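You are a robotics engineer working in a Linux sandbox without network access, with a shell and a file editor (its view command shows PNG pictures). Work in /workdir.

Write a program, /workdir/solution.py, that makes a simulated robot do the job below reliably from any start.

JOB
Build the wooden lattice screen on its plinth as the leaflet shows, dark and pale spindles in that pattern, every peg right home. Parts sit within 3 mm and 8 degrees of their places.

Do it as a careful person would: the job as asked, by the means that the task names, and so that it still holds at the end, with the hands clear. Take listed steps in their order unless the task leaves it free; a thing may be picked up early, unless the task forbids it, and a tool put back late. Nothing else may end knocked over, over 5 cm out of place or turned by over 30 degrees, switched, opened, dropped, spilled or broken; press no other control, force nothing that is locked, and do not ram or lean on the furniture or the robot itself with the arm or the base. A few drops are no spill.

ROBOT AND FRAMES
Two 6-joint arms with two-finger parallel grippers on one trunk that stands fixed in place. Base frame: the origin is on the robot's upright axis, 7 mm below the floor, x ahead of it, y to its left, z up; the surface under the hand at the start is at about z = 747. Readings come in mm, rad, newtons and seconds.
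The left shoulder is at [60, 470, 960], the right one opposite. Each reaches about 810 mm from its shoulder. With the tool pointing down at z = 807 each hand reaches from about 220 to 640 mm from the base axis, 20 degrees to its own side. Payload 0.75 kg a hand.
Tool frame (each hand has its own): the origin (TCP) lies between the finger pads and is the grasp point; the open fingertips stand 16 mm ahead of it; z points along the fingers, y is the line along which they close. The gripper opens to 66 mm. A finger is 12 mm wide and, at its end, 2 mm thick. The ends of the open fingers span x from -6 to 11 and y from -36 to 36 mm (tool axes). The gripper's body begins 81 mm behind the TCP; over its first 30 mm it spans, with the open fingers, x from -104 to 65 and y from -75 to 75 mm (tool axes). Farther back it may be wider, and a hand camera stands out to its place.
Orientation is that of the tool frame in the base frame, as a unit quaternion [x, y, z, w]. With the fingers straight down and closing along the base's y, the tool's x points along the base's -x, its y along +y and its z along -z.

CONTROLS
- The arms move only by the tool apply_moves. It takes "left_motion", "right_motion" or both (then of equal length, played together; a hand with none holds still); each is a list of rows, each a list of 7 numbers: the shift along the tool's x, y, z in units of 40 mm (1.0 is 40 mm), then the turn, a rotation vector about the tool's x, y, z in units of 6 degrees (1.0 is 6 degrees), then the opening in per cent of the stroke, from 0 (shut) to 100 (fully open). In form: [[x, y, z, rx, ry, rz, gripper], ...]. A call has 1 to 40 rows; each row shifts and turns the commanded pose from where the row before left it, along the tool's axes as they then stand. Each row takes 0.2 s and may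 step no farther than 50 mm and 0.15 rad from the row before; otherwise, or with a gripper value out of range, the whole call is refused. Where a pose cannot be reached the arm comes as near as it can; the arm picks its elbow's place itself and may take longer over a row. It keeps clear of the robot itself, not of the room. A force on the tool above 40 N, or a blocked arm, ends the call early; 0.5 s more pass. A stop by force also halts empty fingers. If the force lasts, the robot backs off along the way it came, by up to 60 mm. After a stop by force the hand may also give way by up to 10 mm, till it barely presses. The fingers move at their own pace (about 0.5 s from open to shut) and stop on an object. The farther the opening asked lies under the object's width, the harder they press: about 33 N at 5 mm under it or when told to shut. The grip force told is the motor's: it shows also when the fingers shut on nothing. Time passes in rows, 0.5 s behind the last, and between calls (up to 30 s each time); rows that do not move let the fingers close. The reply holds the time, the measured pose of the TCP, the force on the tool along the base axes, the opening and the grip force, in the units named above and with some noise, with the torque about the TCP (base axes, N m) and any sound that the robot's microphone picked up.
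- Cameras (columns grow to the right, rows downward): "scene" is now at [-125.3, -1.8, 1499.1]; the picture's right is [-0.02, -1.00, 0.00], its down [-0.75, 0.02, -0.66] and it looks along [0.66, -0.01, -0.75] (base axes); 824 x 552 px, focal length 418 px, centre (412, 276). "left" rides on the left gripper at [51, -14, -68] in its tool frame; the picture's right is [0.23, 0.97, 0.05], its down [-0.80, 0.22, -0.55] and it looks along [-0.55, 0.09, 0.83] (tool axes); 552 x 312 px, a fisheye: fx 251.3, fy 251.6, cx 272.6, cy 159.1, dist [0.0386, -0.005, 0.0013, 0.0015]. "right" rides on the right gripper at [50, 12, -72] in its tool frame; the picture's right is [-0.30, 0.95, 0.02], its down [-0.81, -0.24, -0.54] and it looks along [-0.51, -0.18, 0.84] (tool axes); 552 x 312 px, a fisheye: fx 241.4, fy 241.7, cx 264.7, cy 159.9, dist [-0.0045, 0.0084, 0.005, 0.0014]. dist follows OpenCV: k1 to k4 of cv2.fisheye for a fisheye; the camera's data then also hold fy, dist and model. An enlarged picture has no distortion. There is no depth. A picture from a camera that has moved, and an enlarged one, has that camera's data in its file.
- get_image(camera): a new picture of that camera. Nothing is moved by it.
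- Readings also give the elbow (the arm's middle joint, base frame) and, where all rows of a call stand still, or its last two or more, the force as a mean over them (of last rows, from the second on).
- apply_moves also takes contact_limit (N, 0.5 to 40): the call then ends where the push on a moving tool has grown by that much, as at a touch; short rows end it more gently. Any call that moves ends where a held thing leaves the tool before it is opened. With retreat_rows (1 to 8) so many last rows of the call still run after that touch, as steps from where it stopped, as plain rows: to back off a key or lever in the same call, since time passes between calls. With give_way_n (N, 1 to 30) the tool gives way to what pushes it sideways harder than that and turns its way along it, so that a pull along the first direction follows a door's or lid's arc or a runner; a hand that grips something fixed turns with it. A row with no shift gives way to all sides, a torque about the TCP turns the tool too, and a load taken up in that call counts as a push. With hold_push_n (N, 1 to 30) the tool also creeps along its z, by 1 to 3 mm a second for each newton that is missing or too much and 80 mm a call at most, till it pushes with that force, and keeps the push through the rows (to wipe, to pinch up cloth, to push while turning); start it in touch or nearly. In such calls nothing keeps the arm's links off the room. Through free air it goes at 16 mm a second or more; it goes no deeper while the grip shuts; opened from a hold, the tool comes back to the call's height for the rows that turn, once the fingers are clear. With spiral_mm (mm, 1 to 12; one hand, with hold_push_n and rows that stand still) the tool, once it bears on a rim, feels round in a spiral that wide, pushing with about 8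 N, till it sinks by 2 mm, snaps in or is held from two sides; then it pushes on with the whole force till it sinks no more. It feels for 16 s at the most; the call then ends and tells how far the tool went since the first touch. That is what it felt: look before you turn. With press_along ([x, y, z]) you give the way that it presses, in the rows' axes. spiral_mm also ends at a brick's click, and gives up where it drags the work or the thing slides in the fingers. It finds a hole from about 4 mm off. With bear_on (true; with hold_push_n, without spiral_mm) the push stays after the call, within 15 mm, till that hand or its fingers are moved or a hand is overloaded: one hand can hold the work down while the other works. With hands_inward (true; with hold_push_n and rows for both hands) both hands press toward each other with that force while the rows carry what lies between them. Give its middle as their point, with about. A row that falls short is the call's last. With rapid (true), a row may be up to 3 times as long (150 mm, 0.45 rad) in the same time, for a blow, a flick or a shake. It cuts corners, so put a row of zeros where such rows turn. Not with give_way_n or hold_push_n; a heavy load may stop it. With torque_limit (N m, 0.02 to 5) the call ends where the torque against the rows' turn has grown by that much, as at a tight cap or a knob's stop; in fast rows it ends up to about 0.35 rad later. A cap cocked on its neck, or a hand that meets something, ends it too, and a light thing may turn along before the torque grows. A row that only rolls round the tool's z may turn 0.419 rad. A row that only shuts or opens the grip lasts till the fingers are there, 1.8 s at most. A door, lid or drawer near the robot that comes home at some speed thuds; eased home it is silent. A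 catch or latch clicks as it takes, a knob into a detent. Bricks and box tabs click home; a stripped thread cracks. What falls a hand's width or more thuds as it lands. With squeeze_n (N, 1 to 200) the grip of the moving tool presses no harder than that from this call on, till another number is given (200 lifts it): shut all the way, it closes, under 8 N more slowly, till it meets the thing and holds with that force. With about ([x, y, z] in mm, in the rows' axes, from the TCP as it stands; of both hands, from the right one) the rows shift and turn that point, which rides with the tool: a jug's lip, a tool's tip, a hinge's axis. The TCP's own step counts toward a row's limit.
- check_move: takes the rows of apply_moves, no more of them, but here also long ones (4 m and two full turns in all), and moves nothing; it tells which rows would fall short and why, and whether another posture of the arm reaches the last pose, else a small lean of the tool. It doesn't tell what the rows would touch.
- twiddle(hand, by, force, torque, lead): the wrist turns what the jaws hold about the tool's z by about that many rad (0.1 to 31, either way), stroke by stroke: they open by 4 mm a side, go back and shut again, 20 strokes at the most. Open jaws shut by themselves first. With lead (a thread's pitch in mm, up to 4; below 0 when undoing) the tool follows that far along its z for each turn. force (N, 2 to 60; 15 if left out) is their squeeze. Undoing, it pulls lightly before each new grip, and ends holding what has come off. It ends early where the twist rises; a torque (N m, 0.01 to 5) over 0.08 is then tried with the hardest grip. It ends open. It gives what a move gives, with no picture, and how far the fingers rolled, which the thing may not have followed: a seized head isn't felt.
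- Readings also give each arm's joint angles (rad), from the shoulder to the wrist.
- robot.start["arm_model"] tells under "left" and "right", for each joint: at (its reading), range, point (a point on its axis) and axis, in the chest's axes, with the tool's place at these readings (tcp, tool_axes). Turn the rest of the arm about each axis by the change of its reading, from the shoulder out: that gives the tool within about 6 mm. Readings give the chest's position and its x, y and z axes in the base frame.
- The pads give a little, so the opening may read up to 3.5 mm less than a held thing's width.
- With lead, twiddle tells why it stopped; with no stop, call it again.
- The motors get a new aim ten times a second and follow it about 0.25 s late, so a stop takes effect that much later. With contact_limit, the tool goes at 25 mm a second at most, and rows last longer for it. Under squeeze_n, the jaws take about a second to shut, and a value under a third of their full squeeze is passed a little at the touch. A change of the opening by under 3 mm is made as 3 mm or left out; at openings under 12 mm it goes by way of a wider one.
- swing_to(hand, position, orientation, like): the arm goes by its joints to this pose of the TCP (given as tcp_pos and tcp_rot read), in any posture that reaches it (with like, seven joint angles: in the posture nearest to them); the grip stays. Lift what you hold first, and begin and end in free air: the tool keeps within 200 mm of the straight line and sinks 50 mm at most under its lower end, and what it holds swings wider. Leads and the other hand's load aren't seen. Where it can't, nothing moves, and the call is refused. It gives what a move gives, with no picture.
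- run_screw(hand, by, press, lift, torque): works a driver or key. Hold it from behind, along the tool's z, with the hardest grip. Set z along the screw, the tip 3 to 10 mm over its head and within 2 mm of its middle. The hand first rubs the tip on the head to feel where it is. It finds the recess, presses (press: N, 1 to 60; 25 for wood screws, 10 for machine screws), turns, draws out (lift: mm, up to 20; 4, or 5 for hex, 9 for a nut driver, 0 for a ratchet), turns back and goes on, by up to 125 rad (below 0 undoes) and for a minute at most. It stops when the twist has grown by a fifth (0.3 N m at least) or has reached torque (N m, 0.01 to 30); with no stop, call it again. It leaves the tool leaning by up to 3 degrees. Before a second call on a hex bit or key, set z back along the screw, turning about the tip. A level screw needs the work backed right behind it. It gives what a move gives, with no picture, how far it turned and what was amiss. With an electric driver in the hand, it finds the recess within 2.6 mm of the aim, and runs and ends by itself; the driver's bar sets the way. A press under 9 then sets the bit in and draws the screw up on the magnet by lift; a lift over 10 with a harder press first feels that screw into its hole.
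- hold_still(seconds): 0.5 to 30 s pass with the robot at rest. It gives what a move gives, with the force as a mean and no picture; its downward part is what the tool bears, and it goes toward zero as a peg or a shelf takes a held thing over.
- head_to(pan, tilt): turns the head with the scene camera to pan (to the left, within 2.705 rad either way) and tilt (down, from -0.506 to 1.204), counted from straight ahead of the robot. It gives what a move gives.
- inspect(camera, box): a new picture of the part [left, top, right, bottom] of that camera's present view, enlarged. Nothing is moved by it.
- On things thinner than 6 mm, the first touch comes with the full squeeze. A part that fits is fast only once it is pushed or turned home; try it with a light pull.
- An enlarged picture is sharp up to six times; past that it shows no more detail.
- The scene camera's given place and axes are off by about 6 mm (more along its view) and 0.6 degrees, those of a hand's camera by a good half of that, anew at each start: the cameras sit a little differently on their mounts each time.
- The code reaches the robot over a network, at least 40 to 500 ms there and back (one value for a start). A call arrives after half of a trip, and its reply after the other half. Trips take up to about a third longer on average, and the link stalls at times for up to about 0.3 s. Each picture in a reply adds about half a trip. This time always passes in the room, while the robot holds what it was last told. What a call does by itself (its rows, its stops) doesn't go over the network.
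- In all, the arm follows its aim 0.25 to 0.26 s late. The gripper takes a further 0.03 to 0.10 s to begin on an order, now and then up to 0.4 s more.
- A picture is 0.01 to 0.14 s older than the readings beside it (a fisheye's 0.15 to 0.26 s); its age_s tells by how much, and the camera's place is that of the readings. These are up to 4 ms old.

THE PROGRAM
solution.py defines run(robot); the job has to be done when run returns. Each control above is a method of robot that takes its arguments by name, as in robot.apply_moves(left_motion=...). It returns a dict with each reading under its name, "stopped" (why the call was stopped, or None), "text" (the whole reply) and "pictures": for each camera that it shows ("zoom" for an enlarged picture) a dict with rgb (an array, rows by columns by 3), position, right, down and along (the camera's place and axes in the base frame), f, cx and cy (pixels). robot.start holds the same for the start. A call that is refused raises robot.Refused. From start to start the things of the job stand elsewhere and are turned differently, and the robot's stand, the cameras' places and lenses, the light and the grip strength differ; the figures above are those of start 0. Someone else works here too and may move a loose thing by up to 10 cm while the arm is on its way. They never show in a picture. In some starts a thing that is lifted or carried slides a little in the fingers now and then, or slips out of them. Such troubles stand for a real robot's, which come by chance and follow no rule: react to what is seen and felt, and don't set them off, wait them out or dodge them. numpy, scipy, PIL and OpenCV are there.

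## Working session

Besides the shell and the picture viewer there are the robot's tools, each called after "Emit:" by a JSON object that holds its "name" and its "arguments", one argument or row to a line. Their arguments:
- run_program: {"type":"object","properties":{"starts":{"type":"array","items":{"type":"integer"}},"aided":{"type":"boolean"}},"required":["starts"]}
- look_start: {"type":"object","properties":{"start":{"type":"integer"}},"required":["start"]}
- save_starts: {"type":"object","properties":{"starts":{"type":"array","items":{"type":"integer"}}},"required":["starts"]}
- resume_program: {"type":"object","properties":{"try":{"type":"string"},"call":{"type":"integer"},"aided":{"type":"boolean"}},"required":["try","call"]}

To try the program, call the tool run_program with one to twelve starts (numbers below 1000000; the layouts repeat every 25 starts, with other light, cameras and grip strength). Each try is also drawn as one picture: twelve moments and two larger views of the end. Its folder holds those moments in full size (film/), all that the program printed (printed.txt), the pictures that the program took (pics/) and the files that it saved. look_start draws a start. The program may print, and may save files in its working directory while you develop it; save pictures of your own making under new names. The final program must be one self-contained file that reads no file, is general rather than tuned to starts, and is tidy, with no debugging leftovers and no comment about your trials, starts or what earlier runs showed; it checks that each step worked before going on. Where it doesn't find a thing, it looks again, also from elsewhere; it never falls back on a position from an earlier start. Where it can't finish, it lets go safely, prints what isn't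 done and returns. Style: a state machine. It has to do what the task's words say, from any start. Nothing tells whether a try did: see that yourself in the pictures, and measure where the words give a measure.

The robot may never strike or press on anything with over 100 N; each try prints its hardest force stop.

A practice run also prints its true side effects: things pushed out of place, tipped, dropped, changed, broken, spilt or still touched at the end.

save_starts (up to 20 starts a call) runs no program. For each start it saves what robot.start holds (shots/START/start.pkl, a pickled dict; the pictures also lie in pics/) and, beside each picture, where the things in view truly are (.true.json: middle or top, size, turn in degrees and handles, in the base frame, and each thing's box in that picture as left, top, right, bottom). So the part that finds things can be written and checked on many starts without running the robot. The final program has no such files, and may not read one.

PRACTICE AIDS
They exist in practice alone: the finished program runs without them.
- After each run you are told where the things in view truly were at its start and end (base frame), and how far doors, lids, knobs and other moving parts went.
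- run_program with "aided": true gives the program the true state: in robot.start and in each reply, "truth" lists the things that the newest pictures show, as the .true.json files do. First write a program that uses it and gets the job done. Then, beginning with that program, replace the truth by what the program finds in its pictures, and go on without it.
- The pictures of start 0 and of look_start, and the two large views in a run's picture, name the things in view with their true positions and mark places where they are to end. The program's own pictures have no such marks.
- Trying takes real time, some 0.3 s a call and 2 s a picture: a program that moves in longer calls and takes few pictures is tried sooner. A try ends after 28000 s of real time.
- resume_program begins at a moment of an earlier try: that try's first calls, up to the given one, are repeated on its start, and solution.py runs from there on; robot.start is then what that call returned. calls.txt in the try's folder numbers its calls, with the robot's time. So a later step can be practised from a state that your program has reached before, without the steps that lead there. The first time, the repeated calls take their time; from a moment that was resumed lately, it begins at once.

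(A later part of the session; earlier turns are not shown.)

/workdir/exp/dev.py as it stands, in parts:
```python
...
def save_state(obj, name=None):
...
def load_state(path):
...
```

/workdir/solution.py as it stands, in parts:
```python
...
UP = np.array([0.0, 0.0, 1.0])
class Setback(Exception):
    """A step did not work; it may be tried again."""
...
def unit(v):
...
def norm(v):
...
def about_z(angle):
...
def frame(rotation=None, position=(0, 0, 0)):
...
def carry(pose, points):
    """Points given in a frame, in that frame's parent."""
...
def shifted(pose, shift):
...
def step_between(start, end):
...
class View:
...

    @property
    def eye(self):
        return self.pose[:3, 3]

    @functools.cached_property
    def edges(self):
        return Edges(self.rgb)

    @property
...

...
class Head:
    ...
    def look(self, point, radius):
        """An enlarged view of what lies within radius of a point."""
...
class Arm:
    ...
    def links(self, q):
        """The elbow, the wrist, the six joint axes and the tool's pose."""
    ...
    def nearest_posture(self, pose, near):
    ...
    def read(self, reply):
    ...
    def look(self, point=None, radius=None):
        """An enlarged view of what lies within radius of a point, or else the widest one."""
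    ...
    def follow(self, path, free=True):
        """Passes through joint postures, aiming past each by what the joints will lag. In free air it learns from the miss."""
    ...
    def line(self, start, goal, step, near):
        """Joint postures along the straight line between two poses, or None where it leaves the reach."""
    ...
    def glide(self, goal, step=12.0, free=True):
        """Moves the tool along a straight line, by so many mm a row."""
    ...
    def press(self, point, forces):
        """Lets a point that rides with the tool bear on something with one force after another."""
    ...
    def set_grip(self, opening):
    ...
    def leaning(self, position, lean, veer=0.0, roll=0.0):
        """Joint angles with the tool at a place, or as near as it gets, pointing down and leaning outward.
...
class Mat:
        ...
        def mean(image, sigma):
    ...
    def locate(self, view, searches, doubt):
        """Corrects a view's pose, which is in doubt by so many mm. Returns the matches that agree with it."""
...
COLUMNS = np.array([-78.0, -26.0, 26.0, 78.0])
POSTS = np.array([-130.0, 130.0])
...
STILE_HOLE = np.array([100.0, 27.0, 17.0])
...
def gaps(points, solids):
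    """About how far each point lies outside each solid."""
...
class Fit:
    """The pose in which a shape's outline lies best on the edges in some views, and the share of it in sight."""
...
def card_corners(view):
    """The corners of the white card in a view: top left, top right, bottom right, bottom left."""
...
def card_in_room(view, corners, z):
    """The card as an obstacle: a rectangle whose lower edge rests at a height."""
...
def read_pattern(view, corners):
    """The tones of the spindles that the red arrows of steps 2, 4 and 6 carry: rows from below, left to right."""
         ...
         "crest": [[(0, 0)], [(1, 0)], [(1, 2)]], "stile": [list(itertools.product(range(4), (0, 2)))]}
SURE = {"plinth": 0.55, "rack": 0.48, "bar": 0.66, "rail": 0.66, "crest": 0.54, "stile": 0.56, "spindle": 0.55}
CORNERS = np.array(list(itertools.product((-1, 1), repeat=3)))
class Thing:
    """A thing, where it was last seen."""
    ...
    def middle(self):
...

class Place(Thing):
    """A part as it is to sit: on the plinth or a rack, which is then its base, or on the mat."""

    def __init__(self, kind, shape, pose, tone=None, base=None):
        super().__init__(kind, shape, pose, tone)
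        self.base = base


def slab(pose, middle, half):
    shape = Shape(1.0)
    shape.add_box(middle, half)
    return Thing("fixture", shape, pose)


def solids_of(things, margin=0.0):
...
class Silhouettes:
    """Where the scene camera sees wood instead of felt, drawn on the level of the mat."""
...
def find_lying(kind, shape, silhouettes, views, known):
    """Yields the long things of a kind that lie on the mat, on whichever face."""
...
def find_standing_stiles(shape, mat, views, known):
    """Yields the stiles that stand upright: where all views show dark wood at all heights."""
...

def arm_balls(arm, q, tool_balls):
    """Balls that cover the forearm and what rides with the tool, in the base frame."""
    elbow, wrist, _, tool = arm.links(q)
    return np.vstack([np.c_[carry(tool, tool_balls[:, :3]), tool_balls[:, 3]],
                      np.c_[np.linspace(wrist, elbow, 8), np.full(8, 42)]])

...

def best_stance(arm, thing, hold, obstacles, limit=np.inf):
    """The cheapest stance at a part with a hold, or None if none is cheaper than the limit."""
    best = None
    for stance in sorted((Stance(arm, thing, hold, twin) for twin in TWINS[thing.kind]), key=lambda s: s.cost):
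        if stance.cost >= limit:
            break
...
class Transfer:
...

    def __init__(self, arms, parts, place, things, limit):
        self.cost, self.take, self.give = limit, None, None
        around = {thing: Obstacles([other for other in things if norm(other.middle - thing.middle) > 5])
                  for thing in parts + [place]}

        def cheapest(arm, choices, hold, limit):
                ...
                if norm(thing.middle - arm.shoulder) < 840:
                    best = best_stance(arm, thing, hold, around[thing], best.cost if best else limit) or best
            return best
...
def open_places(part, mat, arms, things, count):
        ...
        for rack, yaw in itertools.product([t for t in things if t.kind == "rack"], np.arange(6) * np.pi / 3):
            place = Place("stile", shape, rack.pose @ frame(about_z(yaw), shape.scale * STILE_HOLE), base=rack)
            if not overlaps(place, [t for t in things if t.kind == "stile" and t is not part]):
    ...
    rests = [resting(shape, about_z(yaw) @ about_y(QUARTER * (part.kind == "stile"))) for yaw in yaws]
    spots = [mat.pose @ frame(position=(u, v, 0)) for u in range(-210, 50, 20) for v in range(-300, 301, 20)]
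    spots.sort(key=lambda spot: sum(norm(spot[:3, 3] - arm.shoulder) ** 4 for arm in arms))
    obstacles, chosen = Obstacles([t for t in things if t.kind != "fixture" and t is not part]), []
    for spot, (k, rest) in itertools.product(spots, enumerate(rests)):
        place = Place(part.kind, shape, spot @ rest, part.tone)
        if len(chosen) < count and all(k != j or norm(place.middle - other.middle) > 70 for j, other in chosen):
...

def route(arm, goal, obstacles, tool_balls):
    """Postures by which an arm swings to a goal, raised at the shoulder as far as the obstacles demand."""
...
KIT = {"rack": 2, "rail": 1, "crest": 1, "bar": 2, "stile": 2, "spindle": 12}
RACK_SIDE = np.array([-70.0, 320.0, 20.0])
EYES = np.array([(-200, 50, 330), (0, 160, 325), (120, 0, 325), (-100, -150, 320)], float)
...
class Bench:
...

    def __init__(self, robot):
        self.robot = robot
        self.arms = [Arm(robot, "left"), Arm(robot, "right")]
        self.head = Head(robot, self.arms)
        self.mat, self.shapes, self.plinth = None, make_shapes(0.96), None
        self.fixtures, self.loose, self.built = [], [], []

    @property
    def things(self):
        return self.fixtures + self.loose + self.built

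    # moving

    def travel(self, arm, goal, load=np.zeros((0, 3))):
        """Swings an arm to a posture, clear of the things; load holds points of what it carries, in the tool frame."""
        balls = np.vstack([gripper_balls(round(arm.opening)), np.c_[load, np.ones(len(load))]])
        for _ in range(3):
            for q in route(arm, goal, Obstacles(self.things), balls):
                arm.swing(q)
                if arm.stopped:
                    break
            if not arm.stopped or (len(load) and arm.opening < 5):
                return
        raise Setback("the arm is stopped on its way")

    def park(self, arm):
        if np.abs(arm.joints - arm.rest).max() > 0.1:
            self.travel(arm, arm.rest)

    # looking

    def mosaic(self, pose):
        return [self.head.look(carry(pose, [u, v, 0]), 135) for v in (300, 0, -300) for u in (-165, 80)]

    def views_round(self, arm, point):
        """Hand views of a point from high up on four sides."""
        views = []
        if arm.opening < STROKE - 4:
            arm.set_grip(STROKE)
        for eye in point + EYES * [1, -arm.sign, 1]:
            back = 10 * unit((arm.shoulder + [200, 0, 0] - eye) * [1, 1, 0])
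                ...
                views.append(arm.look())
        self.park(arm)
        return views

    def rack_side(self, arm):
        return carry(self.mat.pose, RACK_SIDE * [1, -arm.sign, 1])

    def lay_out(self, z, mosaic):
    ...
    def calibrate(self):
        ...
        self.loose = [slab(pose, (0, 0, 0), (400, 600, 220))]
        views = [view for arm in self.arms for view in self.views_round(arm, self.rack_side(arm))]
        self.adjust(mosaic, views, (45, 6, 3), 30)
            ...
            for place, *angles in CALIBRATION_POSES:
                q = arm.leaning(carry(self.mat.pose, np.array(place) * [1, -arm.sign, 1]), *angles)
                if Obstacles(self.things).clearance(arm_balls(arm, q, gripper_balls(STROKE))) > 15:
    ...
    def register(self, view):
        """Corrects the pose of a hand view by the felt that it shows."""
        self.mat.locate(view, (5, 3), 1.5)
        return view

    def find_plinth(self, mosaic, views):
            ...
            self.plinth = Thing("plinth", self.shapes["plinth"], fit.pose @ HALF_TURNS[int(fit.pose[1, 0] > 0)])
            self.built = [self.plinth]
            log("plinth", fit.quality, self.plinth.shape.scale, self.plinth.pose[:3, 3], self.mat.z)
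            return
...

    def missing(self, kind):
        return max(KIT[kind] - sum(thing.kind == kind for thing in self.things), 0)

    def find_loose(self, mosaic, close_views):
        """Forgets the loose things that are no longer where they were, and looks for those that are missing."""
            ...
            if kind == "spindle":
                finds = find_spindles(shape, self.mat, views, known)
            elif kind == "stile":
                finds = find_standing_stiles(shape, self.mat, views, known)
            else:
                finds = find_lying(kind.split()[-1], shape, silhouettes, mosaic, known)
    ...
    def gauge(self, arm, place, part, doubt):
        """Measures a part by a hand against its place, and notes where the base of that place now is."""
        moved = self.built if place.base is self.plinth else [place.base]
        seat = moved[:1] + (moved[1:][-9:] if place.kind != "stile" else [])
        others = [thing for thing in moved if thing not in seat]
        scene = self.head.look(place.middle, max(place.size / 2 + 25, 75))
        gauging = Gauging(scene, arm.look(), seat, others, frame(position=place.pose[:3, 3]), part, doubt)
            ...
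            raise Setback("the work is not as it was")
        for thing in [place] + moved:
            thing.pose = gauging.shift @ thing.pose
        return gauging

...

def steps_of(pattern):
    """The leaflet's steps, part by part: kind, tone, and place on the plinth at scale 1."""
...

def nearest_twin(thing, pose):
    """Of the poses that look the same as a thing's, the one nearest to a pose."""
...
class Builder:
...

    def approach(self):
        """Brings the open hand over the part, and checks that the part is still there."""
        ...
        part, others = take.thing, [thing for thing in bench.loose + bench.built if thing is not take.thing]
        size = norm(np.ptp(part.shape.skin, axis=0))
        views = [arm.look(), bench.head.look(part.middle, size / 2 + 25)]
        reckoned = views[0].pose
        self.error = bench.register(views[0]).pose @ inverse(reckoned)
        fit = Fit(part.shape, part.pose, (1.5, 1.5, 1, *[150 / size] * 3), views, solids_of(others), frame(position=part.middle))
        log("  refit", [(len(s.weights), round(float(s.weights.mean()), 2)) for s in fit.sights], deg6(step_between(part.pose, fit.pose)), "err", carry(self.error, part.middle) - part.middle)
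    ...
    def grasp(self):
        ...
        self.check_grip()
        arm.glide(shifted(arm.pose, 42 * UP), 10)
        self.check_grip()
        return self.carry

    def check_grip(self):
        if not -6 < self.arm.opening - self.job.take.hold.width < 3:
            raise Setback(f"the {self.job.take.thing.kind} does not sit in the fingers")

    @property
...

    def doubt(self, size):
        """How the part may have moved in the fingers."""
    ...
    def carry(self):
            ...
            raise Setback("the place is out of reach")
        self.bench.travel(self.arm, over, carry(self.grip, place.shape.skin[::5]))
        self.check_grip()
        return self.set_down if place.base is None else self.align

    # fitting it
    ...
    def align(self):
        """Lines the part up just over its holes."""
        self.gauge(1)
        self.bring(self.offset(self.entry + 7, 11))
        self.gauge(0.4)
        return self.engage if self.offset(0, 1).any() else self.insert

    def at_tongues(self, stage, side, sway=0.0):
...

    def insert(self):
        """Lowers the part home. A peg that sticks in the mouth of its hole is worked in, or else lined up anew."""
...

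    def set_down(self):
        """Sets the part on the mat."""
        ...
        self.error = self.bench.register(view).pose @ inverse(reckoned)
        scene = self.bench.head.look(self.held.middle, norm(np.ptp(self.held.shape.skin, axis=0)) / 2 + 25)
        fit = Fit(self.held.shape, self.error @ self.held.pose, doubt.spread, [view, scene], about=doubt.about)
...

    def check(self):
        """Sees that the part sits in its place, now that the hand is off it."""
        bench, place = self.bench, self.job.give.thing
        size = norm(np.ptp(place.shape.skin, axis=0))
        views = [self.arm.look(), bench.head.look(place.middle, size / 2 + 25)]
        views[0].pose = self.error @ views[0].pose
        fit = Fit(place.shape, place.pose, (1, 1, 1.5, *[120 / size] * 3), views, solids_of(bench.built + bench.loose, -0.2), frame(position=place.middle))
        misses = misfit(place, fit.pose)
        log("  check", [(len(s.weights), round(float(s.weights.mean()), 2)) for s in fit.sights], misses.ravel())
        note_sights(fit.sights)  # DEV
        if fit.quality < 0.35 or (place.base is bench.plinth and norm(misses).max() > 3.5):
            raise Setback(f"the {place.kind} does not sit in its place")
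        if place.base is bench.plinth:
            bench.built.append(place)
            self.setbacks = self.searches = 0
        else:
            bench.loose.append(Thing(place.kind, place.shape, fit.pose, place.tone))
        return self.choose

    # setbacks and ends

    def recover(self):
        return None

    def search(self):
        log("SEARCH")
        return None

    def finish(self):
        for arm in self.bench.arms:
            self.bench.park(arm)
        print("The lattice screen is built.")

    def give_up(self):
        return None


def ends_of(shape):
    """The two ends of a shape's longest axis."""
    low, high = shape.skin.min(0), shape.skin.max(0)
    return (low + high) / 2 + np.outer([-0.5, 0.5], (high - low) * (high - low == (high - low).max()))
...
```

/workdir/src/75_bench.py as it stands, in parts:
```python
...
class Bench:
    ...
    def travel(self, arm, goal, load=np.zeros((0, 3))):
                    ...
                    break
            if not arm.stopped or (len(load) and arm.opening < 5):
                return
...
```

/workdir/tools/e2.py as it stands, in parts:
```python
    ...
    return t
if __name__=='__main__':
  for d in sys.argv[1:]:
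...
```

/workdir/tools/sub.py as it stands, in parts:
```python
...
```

```bash
cd /workdir && cat > /tmp/e.py <<'EOF'
exec(open('/workdir/tools/sub.py').read())
sub('62','SURE = {"plinth": 0.55, "rack": 0.48, "bar": 0.66, "rail": 0.66,','SURE = {"plinth": 0.62, "rack": 0.54, "bar": 0.66, "rail": 0.7,')
between('62','class Place(Thing):','def slab','''class Place(Thing):
    """A part as it is to sit on a base: the plinth, a rack or the mat."""

    def __init__(self, kind, shape, tone, base, seat):
        self.kind, self.shape, self.tone, self.base, self.seat = kind, shape, tone, base, seat
        self.filled = False

    @property
    def pose(self):
        return self.base.pose @ self.seat


''')
sub('62','''    @property
    def skin(self):
        return carry(self.pose, self.shape.skin)
''','''    def __str__(self):
        return f"{self.tone} {self.kind}" if self.tone else self.kind

    @property
    def skin(self):
        return carry(self.pose, self.shape.skin)
''')
# planning
sub('70','''def best_stance(arm, thing, hold, obstacles, limit=np.inf):
    """The cheapest stance at a part with a hold, or None if none is cheaper than the limit."""
    best = None
    for stance in sorted((Stance(arm, thing, hold, twin) for twin in TWINS[thing.kind]), key=lambda s: s.cost):
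''','''def best_stance(arm, thing, hold, obstacles, shunned, limit=np.inf):
    """The cheapest stance at a part with a hold, if it costs under the limit. Shunned tool poses cost more."""
    best, stances = None, [Stance(arm, thing, hold, twin) for twin in TWINS[thing.kind]]
    for stance, tool in itertools.product(stances, shunned):
        stance.cost += 3 * np.exp(-norm(step_between(stance.tool, tool) / np.repeat([25, 0.7], 3)))
    for stance in sorted(stances, key=lambda stance: stance.cost):
''')
sub('70','def __init__(self, arms, parts, place, things, limit):','def __init__(self, arms, parts, place, things, shunned, limit):')
sub('70','''        around = {thing: Obstacles([other for other in things if norm(other.middle - thing.middle) > 5])
                  for thing in parts + [place]}
''','''        around = {part: Obstacles([thing for thing in things if thing is not part]) for part in parts}
        around[place] = Obstacles([thing for thing in things if [thing] != parts])
''')
sub('70','best_stance(arm, thing, hold, around[thing], best.cost if best else limit) or best','best_stance(arm, thing, hold, around[thing], shunned, best.cost if best else limit) or best')
sub('70','Place("stile", shape, rack.pose @ frame(about_z(yaw), shape.scale * STILE_HOLE), base=rack)','Place("stile", shape, None, rack, frame(about_z(yaw), shape.scale * STILE_HOLE))')
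sub('70','''    spots = [mat.pose @ frame(position=(u, v, 0)) for u in range(-210, 50, 20) for v in range(-300, 301, 20)]
    spots.sort(key=lambda spot: sum(norm(spot[:3, 3] - arm.shoulder) ** 4 for arm in arms))''','''    spots = [frame(position=(u, v, 0)) for u in range(-210, 50, 20) for v in range(-360, 361, 20)]
    spots.sort(key=lambda spot: sum(norm((mat.pose @ spot)[:3, 3] - arm.shoulder) ** 4 for arm in arms))''')
sub('70','Place(part.kind, shape, spot @ rest, part.tone)','Place(part.kind, shape, part.tone, mat, spot @ rest)')
# bench
sub('75','''        self.fixtures, self.loose, self.built = [], [], []

''','''        self.fixtures, self.loose, self.places = [], [], []

    @property
    def built(self):
        return [self.plinth] + [place for place in self.places if place.filled] if self.plinth else []

''')
sub('75','''    def park(self, arm):
        if np.abs(arm.joints - arm.rest).max() > 0.1:
            self.travel(arm, arm.rest)
''','''    def park(self, arm, load=np.zeros((0, 3))):
        if np.abs(arm.joints - arm.rest).max() > 0.1:
            self.travel(arm, arm.rest, load)
''')
sub('75','''            self.built = [self.plinth]
''','')
between('75','    def missing(self, kind):','    def find_loose','''    def follow_plinth(self, mosaic):
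        """Notes where the plinth now is, with all that it bears."""
        plinth = self.plinth
        fit = Fit(plinth.shape, plinth.pose, (2, 2, 0, 0, 0, 1), mosaic, solids_of(self.built[1:] + self.loose))
        log("  plinth again", fit.quality, deg6(step_between(plinth.pose, fit.pose)))
        if fit.quality < SURE["plinth"] - 0.05:
            fit = next(find_lying("plinth", plinth.shape, Silhouettes(self.mat, mosaic), mosaic, []), fit)
        if isinstance(fit, Fit) and fit.quality < 0.4:
            raise Setback("the plinth is not in sight")
        plinth.pose = shifted(fit.pose @ HALF_TURNS[int(fit.pose[1, 0] > 0)], (plinth.pose - fit.pose)[2, 3] * UP)

    def review(self):
        """Empties the places whose parts are gone, from the top down to the first layer that still bears one."""
        top = max(thing.middle[2] for thing in self.built)
        middles = carry(self.plinth.pose, [(x, 0, 0.6 * (top - self.mat.z)) for x in (-70, 70)])
        views, bearing = [self.head.look(middle, 125) for middle in middles], -np.inf
        for place in self.places:  # DEV
            if not place.filled and place.middle[2] < top + 65:  # DEV
                fit = Fit(place.shape, place.pose, (1, 1, 0.5, *[60 / place.size] * 3), views, solids_of(self.built + self.loose, -0.2), frame(position=place.middle))  # DEV
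                log("    absent", place, round(fit.quality, 2), round(fit.share, 2))  # DEV
        for place in self.built[:0:-1]:
            if place.pose[2, 3] > bearing - 5 or (place.kind == "stile" and not self.places[-2].filled):
                solids = solids_of([thing for thing in self.built + self.loose if thing is not place], -0.2)
                fit = Fit(place.shape, place.pose, (1, 1, 0.5, *[60 / place.size] * 3), views, solids, frame(position=place.middle))
                log("    review", place, round(fit.quality, 2), round(fit.share, 2), misfit(place, fit.pose).ravel())
                place.filled = fit.quality > 0.4 or fit.share < 0.2
                if place.filled and place.kind != "stile":
                    bearing = place.pose[2, 3]

    def missing(self, kind):
        return max(KIT[kind] - sum(thing.kind == kind for thing in self.things), 0)

''')
sub('75','''                finds = find_spindles(shape, self.mat, views, known)
''','''                finds = find_spindles(shape, self.mat, views, known) if close_views else []
''')
sub('75','''                finds = find_standing_stiles(shape, self.mat, views, known)
''','''                finds = find_standing_stiles(shape, self.mat, views, known)
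''')
sub('75','''        moved = self.built if place.base is self.plinth else [place.base]
        seat = moved[:1] + (moved[1:][-9:] if place.kind != "stile" else [])
        others = [thing for thing in moved if thing not in seat]
''','''        borne = self.built[1:] if place.base is self.plinth else []
        seat = [place.base] + (borne[-9:] if place.kind != "stile" else [])
        others = [thing for thing in borne if thing not in seat]
''')
sub('75','''        for thing in [place] + moved:
            thing.pose = gauging.shift @ thing.pose
''','''        place.base.pose = gauging.shift @ place.base.pose
''')
# builder
between('80','def steps_of(pattern):','def nearest_twin','''def places_of(pattern, shapes, plinth):
    """The places of the parts on the plinth, in the order of the leaflet."""
    steps = []
    for row, tones in enumerate(pattern):
        if row:
            steps.append(("bar", None, 0, 4 + 60 * row))
        steps += [("spindle", tones[k], COLUMNS[k], 44 + 60 * row) for k in (0, 3, 1, 2)]
    steps += [("stile", None, x, 24) for x in POSTS] + [("rail", None, 0, 184), ("crest", None, 0, 202)]
    return [Place(kind, shapes[kind], tone, plinth, frame(about_z(np.pi * (x > 0)), plinth.shape.scale * np.array([x, 0, z])))
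            for kind, tone, x, z in steps]


''')
between('80','    def __init__(self, robot):','    def approach(self):','''    def __init__(self, robot):
        self.bench = Bench(robot)
        self.views, self.pattern = None, None
        self.job, self.arm, self.grip, self.error = None, None, None, np.eye(4)
        self.setbacks, self.searches, self.tries, self.shunned = 0, 0, 0, []

    def run(self):
        state = self.calibrate
        while state is not None:
            checkpoint(self, state)  # DEV
            try:
                state = state()
            except (Setback, self.bench.robot.Refused) as setback:
                print(f"In state {state.__name__}: {setback}.")
                log("SETBACK", state.__name__, setback)
                self.setbacks += 1
                state = self.recover if self.setbacks < 10 else self.give_up

    # getting ready

    def calibrate(self):
        self.views = self.bench.calibrate()
        return self.read_leaflet

    def read_leaflet(self):
        bench = self.bench
        for radius in (260, 300, 235, 350):
            view = bench.head.look(carry(bench.mat.pose, [300, 0, 0]), radius)
            corners = card_corners(view)
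            self.pattern = None if corners is None else read_pattern(view, corners)
            if self.pattern is not None:
                bench.fixtures.append(card_in_room(view, corners, bench.mat.z))
                return self.survey
        raise Setback("the leaflet cannot be read")

    def survey(self):
        bench = self.bench
        mosaic = bench.mosaic(bench.mat.pose)
        bench.find_plinth(mosaic, self.views)
        bench.find_loose(mosaic, self.views)
        bench.places = places_of(self.pattern, bench.shapes, bench.plinth)
        self.views = None  # DEV
        return self.choose

    # fetching a part

    @property
    def to_do(self):
        return [place for place in self.bench.places if not place.filled]

    def choose(self):
        """Plans how a part gets to the next place: at once, or by way of a place where the hold is changed."""
        bench = self.bench
        if not self.to_do:
            return self.finish
        place, things, limit = self.to_do[0], bench.things, 16.0 + 3 * self.setbacks
        strays = [thing for thing in bench.loose if gaps(thing.skin, solids_of([place])).min() < 3][:1]
        parts = strays or [thing for thing in bench.loose if str(thing) == str(place)]
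        if not parts:
            return self.search
        fitting = str(parts[0]) == str(place)
        self.job = Transfer(bench.arms, parts, place, things, self.shunned, limit * fitting)
        cost = self.job.cost if fitting else limit
        for stop in open_places(parts[0], bench.mat, bench.arms, things, 10) if cost > 4.5 else []:
            others = [thing for thing in things if [thing] != parts]
            onward = Transfer(bench.arms, [stop], place, others, self.shunned, cost - 2).cost if fitting else 0
            first = Transfer(bench.arms, parts, stop, things, self.shunned, cost - 2 - onward)
            if first.take:
                self.job, cost = first, 2 + first.cost + onward
        if self.job.take is None:
            return self.search
        self.arm, self.tries = self.job.take.arm, 0
        log("JOB", len(bench.built), place, self.arm.side, "cost %.1f %.1f" % (self.job.cost, cost), self.job.take.hold.name, "from", self.job.take.thing.middle, "to", self.job.give.thing.middle, "" if self.job.give.thing is place else "VIA", self.job.take.joints, self.job.give.joints)
        return self.approach

''')
sub('80','''        size = norm(np.ptp(part.shape.skin, axis=0))
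        views = [arm.look(), bench.head.look(part.middle, size / 2 + 25)]
        reckoned''','''        views = [arm.look(), bench.head.look(part.middle, part.size / 2 + 25)]
        self.shunned.append(take.tool)
        reckoned''')
sub('80','*[150 / size] * 3','*[150 / part.size] * 3')
sub('80','''        arm.glide(shifted(arm.pose, 42 * UP), 10)
        self.check_grip()
''','''        arm.glide(shifted(arm.pose, 42 * UP), 10)
        self.check_grip()
        self.shunned.pop()
''')
sub('80','''        self.bench.travel(self.arm, over, carry(self.grip, place.shape.skin[::5]))
        self.check_grip()
        return self.set_down if place.base is None else self.align
''','''        self.bench.travel(self.arm, over, self.load)
        self.check_grip()
        return self.set_down if place.base is self.bench.mat else self.align
''')
sub('80','''    def doubt(self, size):''','''    @property
    def load(self):
        """Points of the part in the fingers, in the tool frame."""
        return np.zeros((0, 3)) if self.grip is None else carry(self.grip, self.held.shape.skin[::5])

    def doubt(self, size):''')
between('80','    def insert(self):','    def set_down(self):','''    def enter(self, mouth):
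        """Lowers the part past the height at which pegs meet their holes, and works them in. Returns whether they went."""
        self.bring((mouth - 5) * UP + 0.8 * self.inward, 2.5, free=False)
        for push in (0.2, 0.5):
            if self.height > mouth - 2.5:
                forces = [push * self.inward + side * np.cross(UP, self.inward) - 2 * UP for side in (0, 0, 0.3, -0.3, 0)]
                self.arm.press(self.foot, forces)
                log("  pressed", misfit(self.place, self.error @ self.held.pose).ravel())
        return self.height < mouth - 2.5

    def insert(self):
        """Lowers the part home. If a peg misses its hole, the part is lifted again."""
        self.bring((self.entry + 3) * UP + 0.5 * self.inward, 3, 0.55)
        entered = self.enter(self.entry)
        if entered and self.place.kind == "rail":
            misses = self.gauge(0.6)
            log("  half", misses.ravel())
            entered = misses[:, 2].max() < self.entry - 1.5 and self.enter(ENTRY["spindle"])
        if entered:
            self.bring(-0.5 * UP, 3, free=False)
        misses = self.gauge(0.6)
        log("  inserted", misses.ravel())
        if misses[:, 2].max() < 4.5 and norm(misses[:, :2]).min() < 2.5 and norm(misses[:, :2]).max() < 6:
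            return self.release
        self.arm.glide(shifted(self.arm.pose, (self.entry + 8 - misses[:, 2].min()) * UP), 5)
        return self.try_again

    def try_again(self):
        self.tries += 1
        log("AGAIN", self.tries)
        if self.tries > 5:
            self.shunned.append(self.job.give.tool)
            raise Setback(f"the {self.place} does not go home")
        return self.align

''')
sub('80','''    @property
    def height(self):''','''    @property
    def inward(self):
        """The way to aim off, since the soft arm lets a peg that meets something slip the other way."""
        return unit((self.arm.links(self.arm.joints)[1] + 0.1 * self.arm.shoulder - 1.1 * self.foot) * [1, 1, 0])

    @property
    def height(self):''')
sub('80','''        self.gauge(1)
        self.bring(self.offset(self.entry + 7, 11))
        self.gauge(0.4)
        return self.engage if self.offset(0, 1).any() else self.insert
''','''        outward = 11 * ((self.gauge(1) @ self.offset(0, 1)).mean() > 4)
        self.bring(self.offset(self.entry + 7, outward))
        self.gauge(0.4)
        return self.engage if outward else self.insert
''')
sub('80','self.bench.head.look(self.held.middle, norm(np.ptp(self.held.shape.skin, axis=0)) / 2 + 25)','self.bench.head.look(self.held.middle, self.held.size / 2 + 25)')
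between('80','    def check(self):','def ends_of','''    def check(self):
        """Sees that the part sits in its place, now that the hand is off it."""
        bench, place = self.bench, self.place
        views = [self.arm.look(), bench.head.look(place.middle, place.size / 2 + 25)]
        views[0].pose = self.error @ views[0].pose
        fit = Fit(place.shape, place.pose, (1, 1, 1.5, *[120 / place.size] * 3), views,
                  solids_of(bench.built + bench.loose, -0.2), frame(position=place.middle))
        misses = misfit(place, fit.pose)
        log("  check", [(len(s.weights), round(float(s.weights.mean()), 2)) for s in fit.sights], misses.ravel())
        note_sights(fit.sights)  # DEV
        if fit.quality < 0.35:
            raise Setback(f"the {place} is not where it was let go")
        if place.base is not bench.plinth or norm(misses).max() > 3.5:
            bench.loose.append(Thing(place.kind, place.shape, fit.pose, place.tone))
            if place.base is bench.plinth:
                raise Setback(f"the {place} does not sit right")
            return self.choose
        place.filled = True
        self.setbacks, self.searches = max(self.setbacks - 2, 0), 0
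        return self.choose if self.to_do and self.to_do[0].kind == place.kind == "spindle" else self.review

    def review(self):
        """Looks the screen over before more is put on it."""
        self.bench.park(self.arm)
        before = self.to_do
        self.bench.review()
        if self.to_do != before:
            raise Setback("parts have left their places")
        return self.choose

    # setbacks and ends

    def lift_clear(self):
        """Takes the hand up and away from what it is at, with what it holds."""
        arm = self.arm
        if arm.opening < 4:
            self.grip = None
        if self.grip is None:
            ways = [45 * unit(UP - arm.pose[:3, 2])]
        else:
            ways = [35 * UP, self.offset(5, 20)]
        for way in ways if Obstacles(self.bench.things).clearance(arm_balls(arm, arm.joints, tool_balls(arm, self.load))) < 30 else []:
            path = arm.line(arm.pose, shifted(arm.pose, way), 6, arm.joints)
            if path is not None:
                arm.follow(path, False)

    def recover(self):
        """Gets the hands out of the way, and takes stock of the screen and of all that lies about."""
        bench, views = self.bench, []
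        if not bench.places:
            return self.calibrate
        if self.arm is not None:
            spot = np.r_[self.arm.pose[:2, 3], bench.mat.z + 20]
            self.lift_clear()
            bench.park(self.arm, self.load)
        for arm in bench.arms:
            bench.park(arm)
        mosaic = bench.mosaic(bench.mat.pose)
        bench.follow_plinth(mosaic)
        bench.review()
        if self.arm is not None and self.grip is None:
            views = bench.views_round(self.arm, spot)
        bench.find_loose(mosaic, views)
        return self.choose if self.grip is None else self.redirect

    def redirect(self):
        """Finds a place for the part that is still in the fingers: its own at first, or else one on the mat."""
        bench, arm, part = self.bench, self.arm, self.held
        places = open_places(part, bench.mat, bench.arms, bench.things, 8) + open_places(part, bench.mat, [arm], bench.things, 25)
        places = [place for place in places if place.base is bench.mat]
        if self.tries == 0 and self.gripped and str(self.to_do[0]) == str(part):
            places.insert(0, self.to_do[0])
        self.tries += 1
        for place in places:
            give = best_stance(arm, place, self.job.take.hold, Obstacles(bench.things), [], 8)
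            if give is not None:
                self.job.give = give
                log("REDIRECT", place.middle)
                return self.carry
        return self.put_back

    def put_back(self):
        """Takes the part back to where it came from."""
        arm, take = self.arm, self.job.take
        self.bench.travel(arm, arm.nearest_posture(shifted(take.tool, 42 * UP), take.joints), self.load)
        arm.glide(take.tool, 4, False)
        arm.set_grip(take.opening)
        self.grip = None
        arm.glide(shifted(arm.pose, take.way_out), 10)
        return self.recover

    def search(self):
        """Looks again for a part that is missing or cannot be got at, each time from other places."""
        bench = self.bench
        log("SEARCH", self.searches, self.to_do[0])
        if self.searches == len(SEARCH_SPOTS):
            return self.give_up
        spot, self.searches = SEARCH_SPOTS[self.searches], self.searches + 1
        views = [view for arm in bench.arms for view in bench.views_round(arm, bench.on_side(arm, spot))]
        bench.find_loose(bench.mosaic(bench.mat.pose), views)
        return self.choose

    def finish(self):
        for arm in self.bench.arms:
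            self.bench.park(arm)
        print("The lattice screen is built.")

    def give_up(self):
        """Lets go safely, and tells what is not done."""
        try:
            if self.grip is not None:
                self.lift_clear()
                self.put_back()
            for arm in self.bench.arms if self.bench.fixtures else []:
                self.bench.park(arm)
        except (Setback, self.bench.robot.Refused) as setback:
            print(f"While letting go: {setback}.")
        print("The screen is not finished. Not in place:", ", ".join(map(str, self.to_do)) or "any part")


''')
sub('80','''    def check_grip(self):
        if not -6 < self.arm.opening - self.job.take.hold.width < 3:
            raise Setback(f"the {self.job.take.thing.kind} does not sit in the fingers")
''','''    @property
    def gripped(self):
        return -6 < self.arm.opening - self.job.take.hold.width < 3

    def check_grip(self):
        if not self.gripped:
            raise Setback(f"the {self.job.take.thing} does not sit in the fingers")
''')
sub('80','''        self.bench.travel(self.arm, over, self.load)
        self.check_grip()
''','''        self.bench.travel(self.arm, over, self.load)
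        if self.arm.opening < 4:
            raise Setback(f"the {place} has slipped out of the fingers")
''')
sub('75','''        balls = np.vstack([gripper_balls(round(arm.opening)), np.c_[load, np.ones(len(load))]])
        for _ in range(3):
            for q in route(arm, goal, Obstacles(self.things), balls):''','''        for _ in range(3):
            for q in route(arm, goal, Obstacles(self.things), tool_balls(arm, load)):''')
sub('70','''def arm_balls(arm, q, tool_balls):
    """Balls that cover the forearm and what rides with the tool, in the base frame."""
    elbow, wrist, _, tool = arm.links(q)
    return np.vstack([np.c_[carry(tool, tool_balls[:, :3]), tool_balls[:, 3]],
''','''def tool_balls(arm, load):
    """Balls that cover a gripper and the points of its load, in the tool frame."""
    return np.vstack([gripper_balls(round(arm.opening)), np.c_[load, np.ones(len(load))]])


def arm_balls(arm, q, riding):
    """Balls that cover the forearm and those that ride with the tool, in the base frame."""
    elbow, wrist, _, tool = arm.links(q)
    return np.vstack([np.c_[carry(tool, riding[:, :3]), riding[:, 3]],
''')
s=open(path('70')).read(); i=s.index('def route('); open(path('70'),'w').write(s[:i]+s[i:].replace('tool_balls','riding'))
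sub('75','RACK_SIDE = np.array([-70.0, 320.0, 20.0])','SEARCH_SPOTS = np.array([(-70, 320, 20), (-60, 110, 20), (-150, 330, 20), (40, 280, 20), (-170, 100, 20), (60, 90, 20)], float)')
sub('75','''    def rack_side(self, arm):
        return carry(self.mat.pose, RACK_SIDE * [1, -arm.sign, 1])
''','''    def on_side(self, arm, spot):
        """A spot of the mat's left half, or for the right arm its mirror image."""
        return carry(self.mat.pose, np.multiply(spot, [1, -arm.sign, 1]))
''')
sub('75','self.views_round(arm, self.rack_side(arm))','self.views_round(arm, self.on_side(arm, SEARCH_SPOTS[0]), False)')
sub('75','arm.leaning(carry(self.mat.pose, np.array(place) * [1, -arm.sign, 1]), *angles)','arm.leaning(self.on_side(arm, place), *angles)')
sub('75','''    def views_round(self, arm, point):''','''    def views_round(self, arm, point, registered=True):''')
sub('75','''        self.park(arm)
        return views

    def on_side''','''        self.park(arm)
        return [self.register(view) for view in views] if registered else views

    def on_side''')
sub('75','''        self.mat.locate(view, (5, 3), 1.5)
''','''        if self.mat.locate(view, (5, 3), 1.5) is None:
            self.mat.locate(view, (12, 4, 3), 5)
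''')
EOF
python3 /tmp/e.py && python3 tools/build.py dev && python3 -m pyflakes solution.py 2>&1 | head; cat tools/build.py; grep -n "TEXT\|STOPPED" runs/017*/out.txt | cut -c1-200 | head -20
```

```text
python3.13: No module named pyflakes
import sys,glob,re
# build.py final | build.py dev [exp.py]
mode=sys.argv[1]
parts=[open(f).read().strip('\n') for f in sorted(glob.glob('/workdir/src/*.py'))]
s='\n\n\n'.join(parts)+'\n'
if mode=='final':
    s=''.join(l for l in s.splitlines(True) if not l.lstrip().startswith('log(') and '# DEV' not in l)
else:
    s+='\n\n'+open('/workdir/exp/dev.py').read()
    for f in sys.argv[2:]: s+='\n\n'+open(f).read()
    s+='\nrun = dev_wrap(run)\n'
compile(s,'solution.py','exec')
open('/workdir/solution.py','w').write(s)
runs/017_start5/out.txt:556:[871 953s] TEXT heard: thud
```

```bash
cd /workdir && cat > /tmp/e.py <<'EOF'
exec(open('/workdir/tools/sub.py').read())
between('75','        if fit.quality < SURE["plinth"] - 0.05:','    def review','''        found = None
        if fit.quality < SURE["plinth"]:
            found = next(find_lying("plinth", plinth.shape, Silhouettes(self.mat, mosaic), mosaic, []), None)
        if found is None and fit.quality < 0.4:
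            raise Setback("the plinth is not in sight")
        pose = (found or fit).pose
        plinth.pose = shifted(pose @ HALF_TURNS[int(pose[1, 0] > 0)], (plinth.pose - pose)[2, 3] * UP)

''')
sub('75','(len(load) and arm.opening < 5)','(len(load) and arm.empty)')
sub('80','if self.arm.opening < 4:','if self.arm.empty:')
sub('80','if arm.opening < 4:','if arm.empty:')
sub('20','''    @property
    def mount(self):''','''    @property
    def empty(self):
        """Whether the fingers have shut on nothing."""
        return self.opening < 3

    @property
    def mount(self):''')
EOF
python3 /tmp/e.py
cat > tools/g2.py <<'EOF'
# plan all steps offline on the 016 dataset
exec(open('/workdir/tools/lib.py').read())
L=[]
def log(*a): L.append(a)
for st in sys.argv[1:]:
    d='016_start'+st
    head,arms,mat,mosaic,V,leaf=load_state('runs/%s/survey2.pkl'%d); K=load_state('runs/%s/things2.pkl'%d)
    for v in mosaic+V:
        if 'blinds' not in v.__dict__: v.blinds=carry_planes(inverse(v.pose),v.__dict__.get('solids',np.zeros((0,6,4))))
    B=Bench.__new__(Bench); B.mat=mat; B.arms=arms; B.plinth=K[0]; B.shapes=make_shapes(K[0].shape.scale); B.loose=K[1:]; pose=mat.pose
    B.plinth.pose=B.plinth.pose@HALF_TURNS[int(B.plinth.pose[1,0]>0)]
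    B.fixtures=[slab(pose, (0, 0, -55), (900, 1200, 50)), slab(frame(), (-20, 0, 740), (200, 600, 95)),slab(pose, (0, -700, 0), (400, 200, 60)), slab(pose, (0, 700, 0), (400, 200, 60))]
    for v in leaf:
        c=card_corners(v)
        if c is not None and read_pattern(v,c): pat=read_pattern(v,c); B.fixtures.append(card_in_room(v,c,mat.z)); break
    B.places=places_of(pat,B.shapes,B.plinth)
    views=mosaic+V[:4]+V[9:13]; sh=[]
    for t in K:
        if t.kind=='spindle':
            s=[np.median(cv2.getRectSubPix(v.rgb,(11,11),tuple(v.project(t.middle)))[...,1]) for v in views if v.inside(v.project(t.middle),6) and not hidden(t.middle[None],v.eye,v.solids)[0]]; sh.append(int(np.median(s)))
    b=Builder.__new__(Builder); b.bench=B; b.setbacks=0; b.shunned=[]; out=[]; t0=time.time()
    for k in range(30):
        n=b.choose().__name__
        if n=='finish': break
        if n=='search': out.append('NONE:'+str(b.to_do[0])); b.to_do[0].filled=True; continue
        p=b.job.give.thing; B.loose.remove(b.job.take.thing); out.append('%s%s%.1f'%(p.kind[:2],b.arm.side[0].upper(),b.job.cost)+('' if p.base is B.plinth else '>'))
        if p.base is B.plinth: p.filled=True
        else: B.loose.append(Thing(p.kind,p.shape,p.pose,p.tone))
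    print(st,' '.join(out),sorted(sh),'%.0fs'%(time.time()-t0),flush=True)
EOF
(python3 tools/g2.py 0 1 3 4 5 7 > tmp/g1a.txt 2>&1 &) ; timeout 560 python3 tools/g2.py 9 11 12 14 17 20;  cat tmp/g1a.txt
```

```text
9 spR1.0 spR0.9 spR0.7 spR0.9 baR1.3 spL2.6 spL0.7> spR0.4 spR1.1 spR1.1 NONE:bar spR2.1 spL0.2> spR0.4 spL1.0> spR0.5 NONE:pale spindle stR3.7 stR3.2 raL1.7> raR1.6 crR1.0 [30, 32, 33, 33, 35, 40, 106, 125, 135, 135, 142, 169] 43s
11 spL1.1 spR1.2 spL1.5 spR1.6 baL3.6 spL0.7 spR0.9 spL2.3 spR2.2 baL4.6 spR5.1> spL0.5 NONE:dark spindle spL1.8 spL0.9> spR1.6 stL0.8 stR2.7 raL4.8 crR0.5> crL3.9 [29, 32, 33, 37, 48, 50, 118, 133, 144, 155, 156, 157] 33s
12 spR1.0 spR1.0 spR1.4 spR3.5 baR1.2 spL2.6 spR3.5 spR1.1 spR2.3 NONE:bar spL1.5> spR0.4 spR4.9 spL0.4> spR0.4 NONE:pale spindle stR1.3 NONE:stile raL2.8> raR1.0 crR0.4 [33, 36, 36, 38, 46, 49, 113, 137, 159, 160, 179, 184] 52s
14 spL0.6 spR1.0 spR1.3 spL2.0 baR2.8 spL0.9 spL2.4 spR1.2 spL2.4 NONE:bar spR6.2 NONE:dark spindle spL3.6 spR4.2 stL1.0 stR0.9 raL5.4 crR2.3 [33, 34, 34, 40, 46, 46, 135, 139, 150, 150, 156, 166] 23s
17 spL0.6 spL1.9 spL1.0 spL1.8 baL2.0 spL1.1 spR3.8 spR0.6> spL0.4 spR0.7> spL1.6 baL2.3 spR0.5> spL0.4 spR6.4 spR0.5> spL0.5 spL5.7 stL0.5 stR3.2 raL3.6 crR0.4> crL1.7 [39, 43, 44, 48, 49, 51, 154, 155, 166, 173, 182, 190] 38s
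20 spR0.9 spR1.0 spR0.9 spR1.2 baR1.1 spL2.5 spL0.2> spR0.4 spR1.0 spR1.1 baR1.2 spL3.2 NONE:dark spindle NONE:pale spindle NONE:pale spindle stR1.5 NONE:stile raL2.4> raR1.1 crR0.7 [28, 33, 34, 37, 43, 54, 129, 136, 137, 149, 164, 169] 48s
0 spR1.0 spR0.9 spL0.9 spR1.0 baL1.8 spL0.8 spR1.2 spR0.9 spL2.5 baL2.4 spL0.9 spR3.1 spL0.9 spL4.2 stL0.8 stR2.2 raL2.9 NONE:crest [32, 33, 33, 36, 37, 54, 113, 133, 139, 145, 159, 166] 12s
1 spL0.9 spR0.9 spL1.3 spR2.0 baR2.3 spL1.1 spL2.8 spR1.3 spL1.9 baR2.8 spR2.7 spR2.5 spL4.2 NONE:pale spindle stL3.9 stR0.6 raL1.4> raR2.7 crR1.6 [31, 35, 39, 42, 49, 50, 121, 178, 181, 196, 196, 211] 19s
3 spR1.2 spR0.9 spR1.0 spR1.0 baR1.8 spL1.5 spL0.3> spR0.4 spR1.0 spR1.0 baR2.2 spL1.2 spL0.7> spR0.3 spL1.7> spR0.5 NONE:pale spindle stL3.2 stR0.5 raL2.7> raR2.3 crR1.7 [29, 34, 35, 42, 66, 78, 120, 131, 172, 246, 251, 252] 26s
4 spL1.0 spR1.1 spL0.9 spR1.0 baR2.7 spL0.8 spL1.5 spL1.2 spR1.1 baR3.5 spR4.2 spR1.3 spR4.0 NONE:pale spindle NONE:stile stR1.0 raL2.1> raR3.7 crR2.9 [27, 31, 32, 33, 39, 49, 133, 152, 158, 164, 175, 188] 20s
5 spL0.9 spR0.9 spL0.9 spR1.3 baL1.9 spL0.8 spL1.4 spR1.6 spR2.5 baL2.2 spL2.1 spR5.5 spL1.9 spR5.1 stL0.8 stR1.7 raL2.7 crR0.1> crL1.2 [31, 43, 45, 47, 52, 54, 108, 143, 146, 150, 175, 188] 25s
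7 spL0.9 spR0.7 spR0.8 spR1.0 baR1.7 spL0.7 spL1.0 spL1.1 spL1.3 baR2.0 spR2.3 spR4.0 spL1.0 spR2.9 stL4.8 stR2.0 raL1.3> raR1.9 crR1.1 [39, 45, 46, 47, 50, 50, 150, 160, 166, 167, 185, 213] 9s
```

```bash
cd /workdir && python3 - <<'EOF'
s=open('tools/g2.py').read()
s=s.replace("if n=='search': out.append('NONE:'+str(b.to_do[0]));","if n=='search': out.append('NONE:'+str(b.to_do[0])); save_state(b,'tmp/none_%s_%d.pkl'%(st,len(B.built)));")
s=s.replace("sorted(sh),","")
open('tools/g2.py','w').write(s)
EOF
rm -f tmp/none_*; (python3 tools/g2.py 0 1 3 4 17 11 > tmp/g1a.txt 2>&1 &) ; timeout 560 python3 tools/g2.py 9 12 14 20 > /dev/null
cat > tools/g3.py <<'EOF'
exec(open('/workdir/tools/lib.py').read())
def log(*a): pass
def top(B,marks,k=0.55):
    im=np.full((int(620*k),int(1100*k),3),255,np.uint8); px=lambda p:np.int32(np.c_[550-p[:,1],800-p[:,0]]*k)
    cv2.polylines(im,[px(carry(B.mat.pose,np.array([(1,1,0),(1,-1,0),(-1,-1,0),(-1,1,0)])*np.r_[B.mat.HALF,0]))],True,(0,160,0))
    for t in B.loose+B.built+B.fixtures[4:]:
        for bx in t.shape.boxes: cv2.polylines(im,[cv2.convexHull(px(carry(t.pose,bx[:3]+bx[3:]*CORNERS)))],True,(255,0,0) if t in marks else (0,0,255) if t.kind=='stile' else (90,90,90))
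    return im
def diagnose(b):
    B=b.bench; place=b.to_do[0]; parts=[t for t in B.loose if str(t)==str(place)]; H=holds_for(place.kind,place.shape); s=[]
    for t in parts+[place]:
        O=Obstacles([o for o in B.things if o is not t]); r=[]
        for a in B.arms:
            c=sorted([(round(x.cost,1),h.name[0][0] or h.name[0][2],*h.name[1:]) for h in H for x in [best_stance(a,t,h,O,[])] if x]); free=sum(Stance(a,t,h,w).cost<99 for h in H for w in TWINS[t.kind])
            r.append('%s(%d/%d) %s'%(a.side[0],len(c),free,' '.join('%.1f@%d,%d,%d'%x for x in c[:3])))
        s.append('   %s %s tilt %d: %s'%('PLACE' if t is place else 'part',(t.middle-[0,0,B.mat.z]).round(),np.degrees(np.arccos(abs(t.pose[2,2]).clip(0,1))),' | '.join(r)))
    return parts,'\n'.join(s)
if __name__=='__main__':
  ims=[]
  for f in sorted(glob.glob('tmp/none_*')):
    b=load_state(f); parts,s=diagnose(b); print(f,b.to_do[0]); print(s)
    if parts: im=top(b.bench,parts); cv2.putText(im,f[9:-4],(5,15),0,.5,(0,0,0)); ims.append(im)
  if ims: save(tile(ims,3))
EOF
python3 tools/g3.py
```

```text
tmp/none_0_18.pkl crest
   part [609. -82.  25.] tilt 0: l(0/0)  | r(0/0) 
   PLACE [484.  -3. 214.] tilt 0: l(10/10) 0.2@-54,36,0 0.2@-54,42,0 0.5@-12,42,0 | r(0/0) 
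tmp/none_11_12.pkl dark spindle
   part [ 545. -243.   24.] tilt 50: l(0/0)  | r(0/85) 
   PLACE [579. -54. 155.] tilt 0: l(5/16) 1.7@0,85,0 1.9@0,60,0 2.1@0,70,0 | r(10/59) 0.4@0,46,0 0.4@0,85,0 0.5@0,52,0
tmp/none_12_10.pkl bar
   PLACE [ 471. -196.  126.] tilt 0: l(0/0)  | r(32/43) 0.3@-78,-15,0 0.3@-78,0,0 0.3@-26,0,0
tmp/none_12_14.pkl pale spindle
   part [590. 126.  25.] tilt 89: l(0/20)  | r(0/0) 
   PLACE [ 463. -219.  154.] tilt 0: l(0/0)  | r(15/243) 0.2@0,0,0 0.2@0,12,0 0.3@0,24,0
tmp/none_12_16.pkl stile
   part [643. 110.  99.] tilt 0: l(9/10) 0.3@105,50,90 0.4@105,70,90 0.5@142,50,90 | r(0/0) 
   PLACE [ 434. -312.  105.] tilt 0: l(0/0)  | r(29/42) 0.1@142,-12,0 0.1@142,0,0 0.2@142,-24,0
tmp/none_14_10.pkl bar
   PLACE [501. -27. 124.] tilt 0: l(5/5) 0.9@-78,42,0 1.3@-78,36,0 2.0@-78,30,0 | r(14/14) 0.5@-78,30,0 0.5@-78,36,0 0.6@-78,42,0
tmp/none_14_12.pkl dark spindle
   part [ 412. -326.   25.] tilt 89: l(0/0)  | r(0/120) 
   PLACE [498. -99. 152.] tilt 0: l(6/27) 1.0@0,70,0 1.0@0,85,0 1.3@0,60,0 | r(14/138) 0.4@0,24,0 0.4@0,33,0 0.4@0,40,0
tmp/none_1_14.pkl pale spindle
   part [ 351. -260.   22.] tilt 61: l(0/0)  | r(0/131) 
   PLACE [511. -50. 161.] tilt 0: l(9/45) 0.4@0,85,0 0.8@0,-80,0 0.8@0,70,0 | r(12/100) 0.3@0,33,0 0.3@0,40,0 0.4@0,46,0
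tmp/none_20_12.pkl dark spindle
   part [480. 135.  26.] tilt 89: l(1/78) 3.4@0,85,0 | r(0/0) 
   PLACE [ 479. -276.  156.] tilt 0: l(0/0)  | r(15/248) 0.2@0,0,0 0.3@0,-15,0 0.3@0,12,0
tmp/none_20_13.pkl pale spindle
   part [598.  25.  10.] tilt 89: l(0/0)  | r(0/0) 
   part [510.  36.  16.] tilt 60: l(1/32) 6.0@0,-80,0 | r(0/3) 
   PLACE [ 488. -177.  156.] tilt 0: l(0/1)  | r(15/208) 0.3@0,12,0 0.3@0,24,0 0.3@0,33,0
tmp/none_20_14.pkl pale spindle
   part [598.  25.  10.] tilt 89: l(0/0)  | r(0/0) 
   part [510.  36.  16.] tilt 60: l(1/32) 6.0@0,-80,0 | r(0/3) 
   PLACE [ 484. -226.  156.] tilt 0: l(0/0)  | r(15/237) 0.3@0,0,0 0.3@0,12,0 0.3@0,24,0
tmp/none_20_16.pkl stile
   part [639. 119. 100.] tilt 0: l(9/10) 0.3@105,70,270 0.4@142,-65,90 0.5@105,-65,90 | r(0/0) 
   PLACE [ 474. -325.  107.] tilt 0: l(0/0)  | r(29/44) 0.1@142,-12,0 0.2@142,-65,180 0.2@142,-50,180
tmp/none_3_14.pkl pale spindle
   part [543. 136.  14.] tilt 70: l(0/34)  | r(0/0) 
   PLACE [ 540. -137.  161.] tilt 0: l(0/0)  | r(14/125) 0.3@0,33,0 0.4@0,40,0 0.4@0,85,0
tmp/none_4_14.pkl pale spindle
   part [484. 275.  18.] tilt 68: l(0/84)  | r(0/0) 
   PLACE [520.  -3. 152.] tilt 0: l(10/64) 0.5@0,70,0 0.5@0,85,0 0.6@0,-60,0 | r(10/66) 0.5@0,52,0 0.6@0,-60,0 0.6@0,46,0
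tmp/none_4_15.pkl stile
   part [ 591. -271.   97.] tilt 0: l(0/0)  | r(26/30) 0.2@105,-50,180 0.2@105,70,270 0.2@142,70,270
   part [595. 381.  98.] tilt 0: l(26/33) 0.2@105,70,270 0.2@142,70,270 0.3@105,-50,0 | r(0/0) 
   PLACE [564. 134. 104.] tilt 0: l(5/10) 0.3@142,70,90 0.7@142,-65,270 0.9@142,-80,270 | r(0/0) 
tmp/none_9_10.pkl bar
   PLACE [ 515. -146.  130.] tilt 0: l(0/0)  | r(31/31) 0.4@-78,12,0 0.4@-78,22,0 0.4@-26,22,0
tmp/none_9_14.pkl pale spindle
   part [489. 288.  10.] tilt 89: l(4/91) 1.0@0,85,0 1.1@0,-80,0 1.1@0,70,0 | r(0/0) 
   PLACE [ 510. -170.  159.] tilt 0: l(0/0)  | r(14/156) 0.3@0,24,0 0.3@0,33,0 0.4@0,40,0
```

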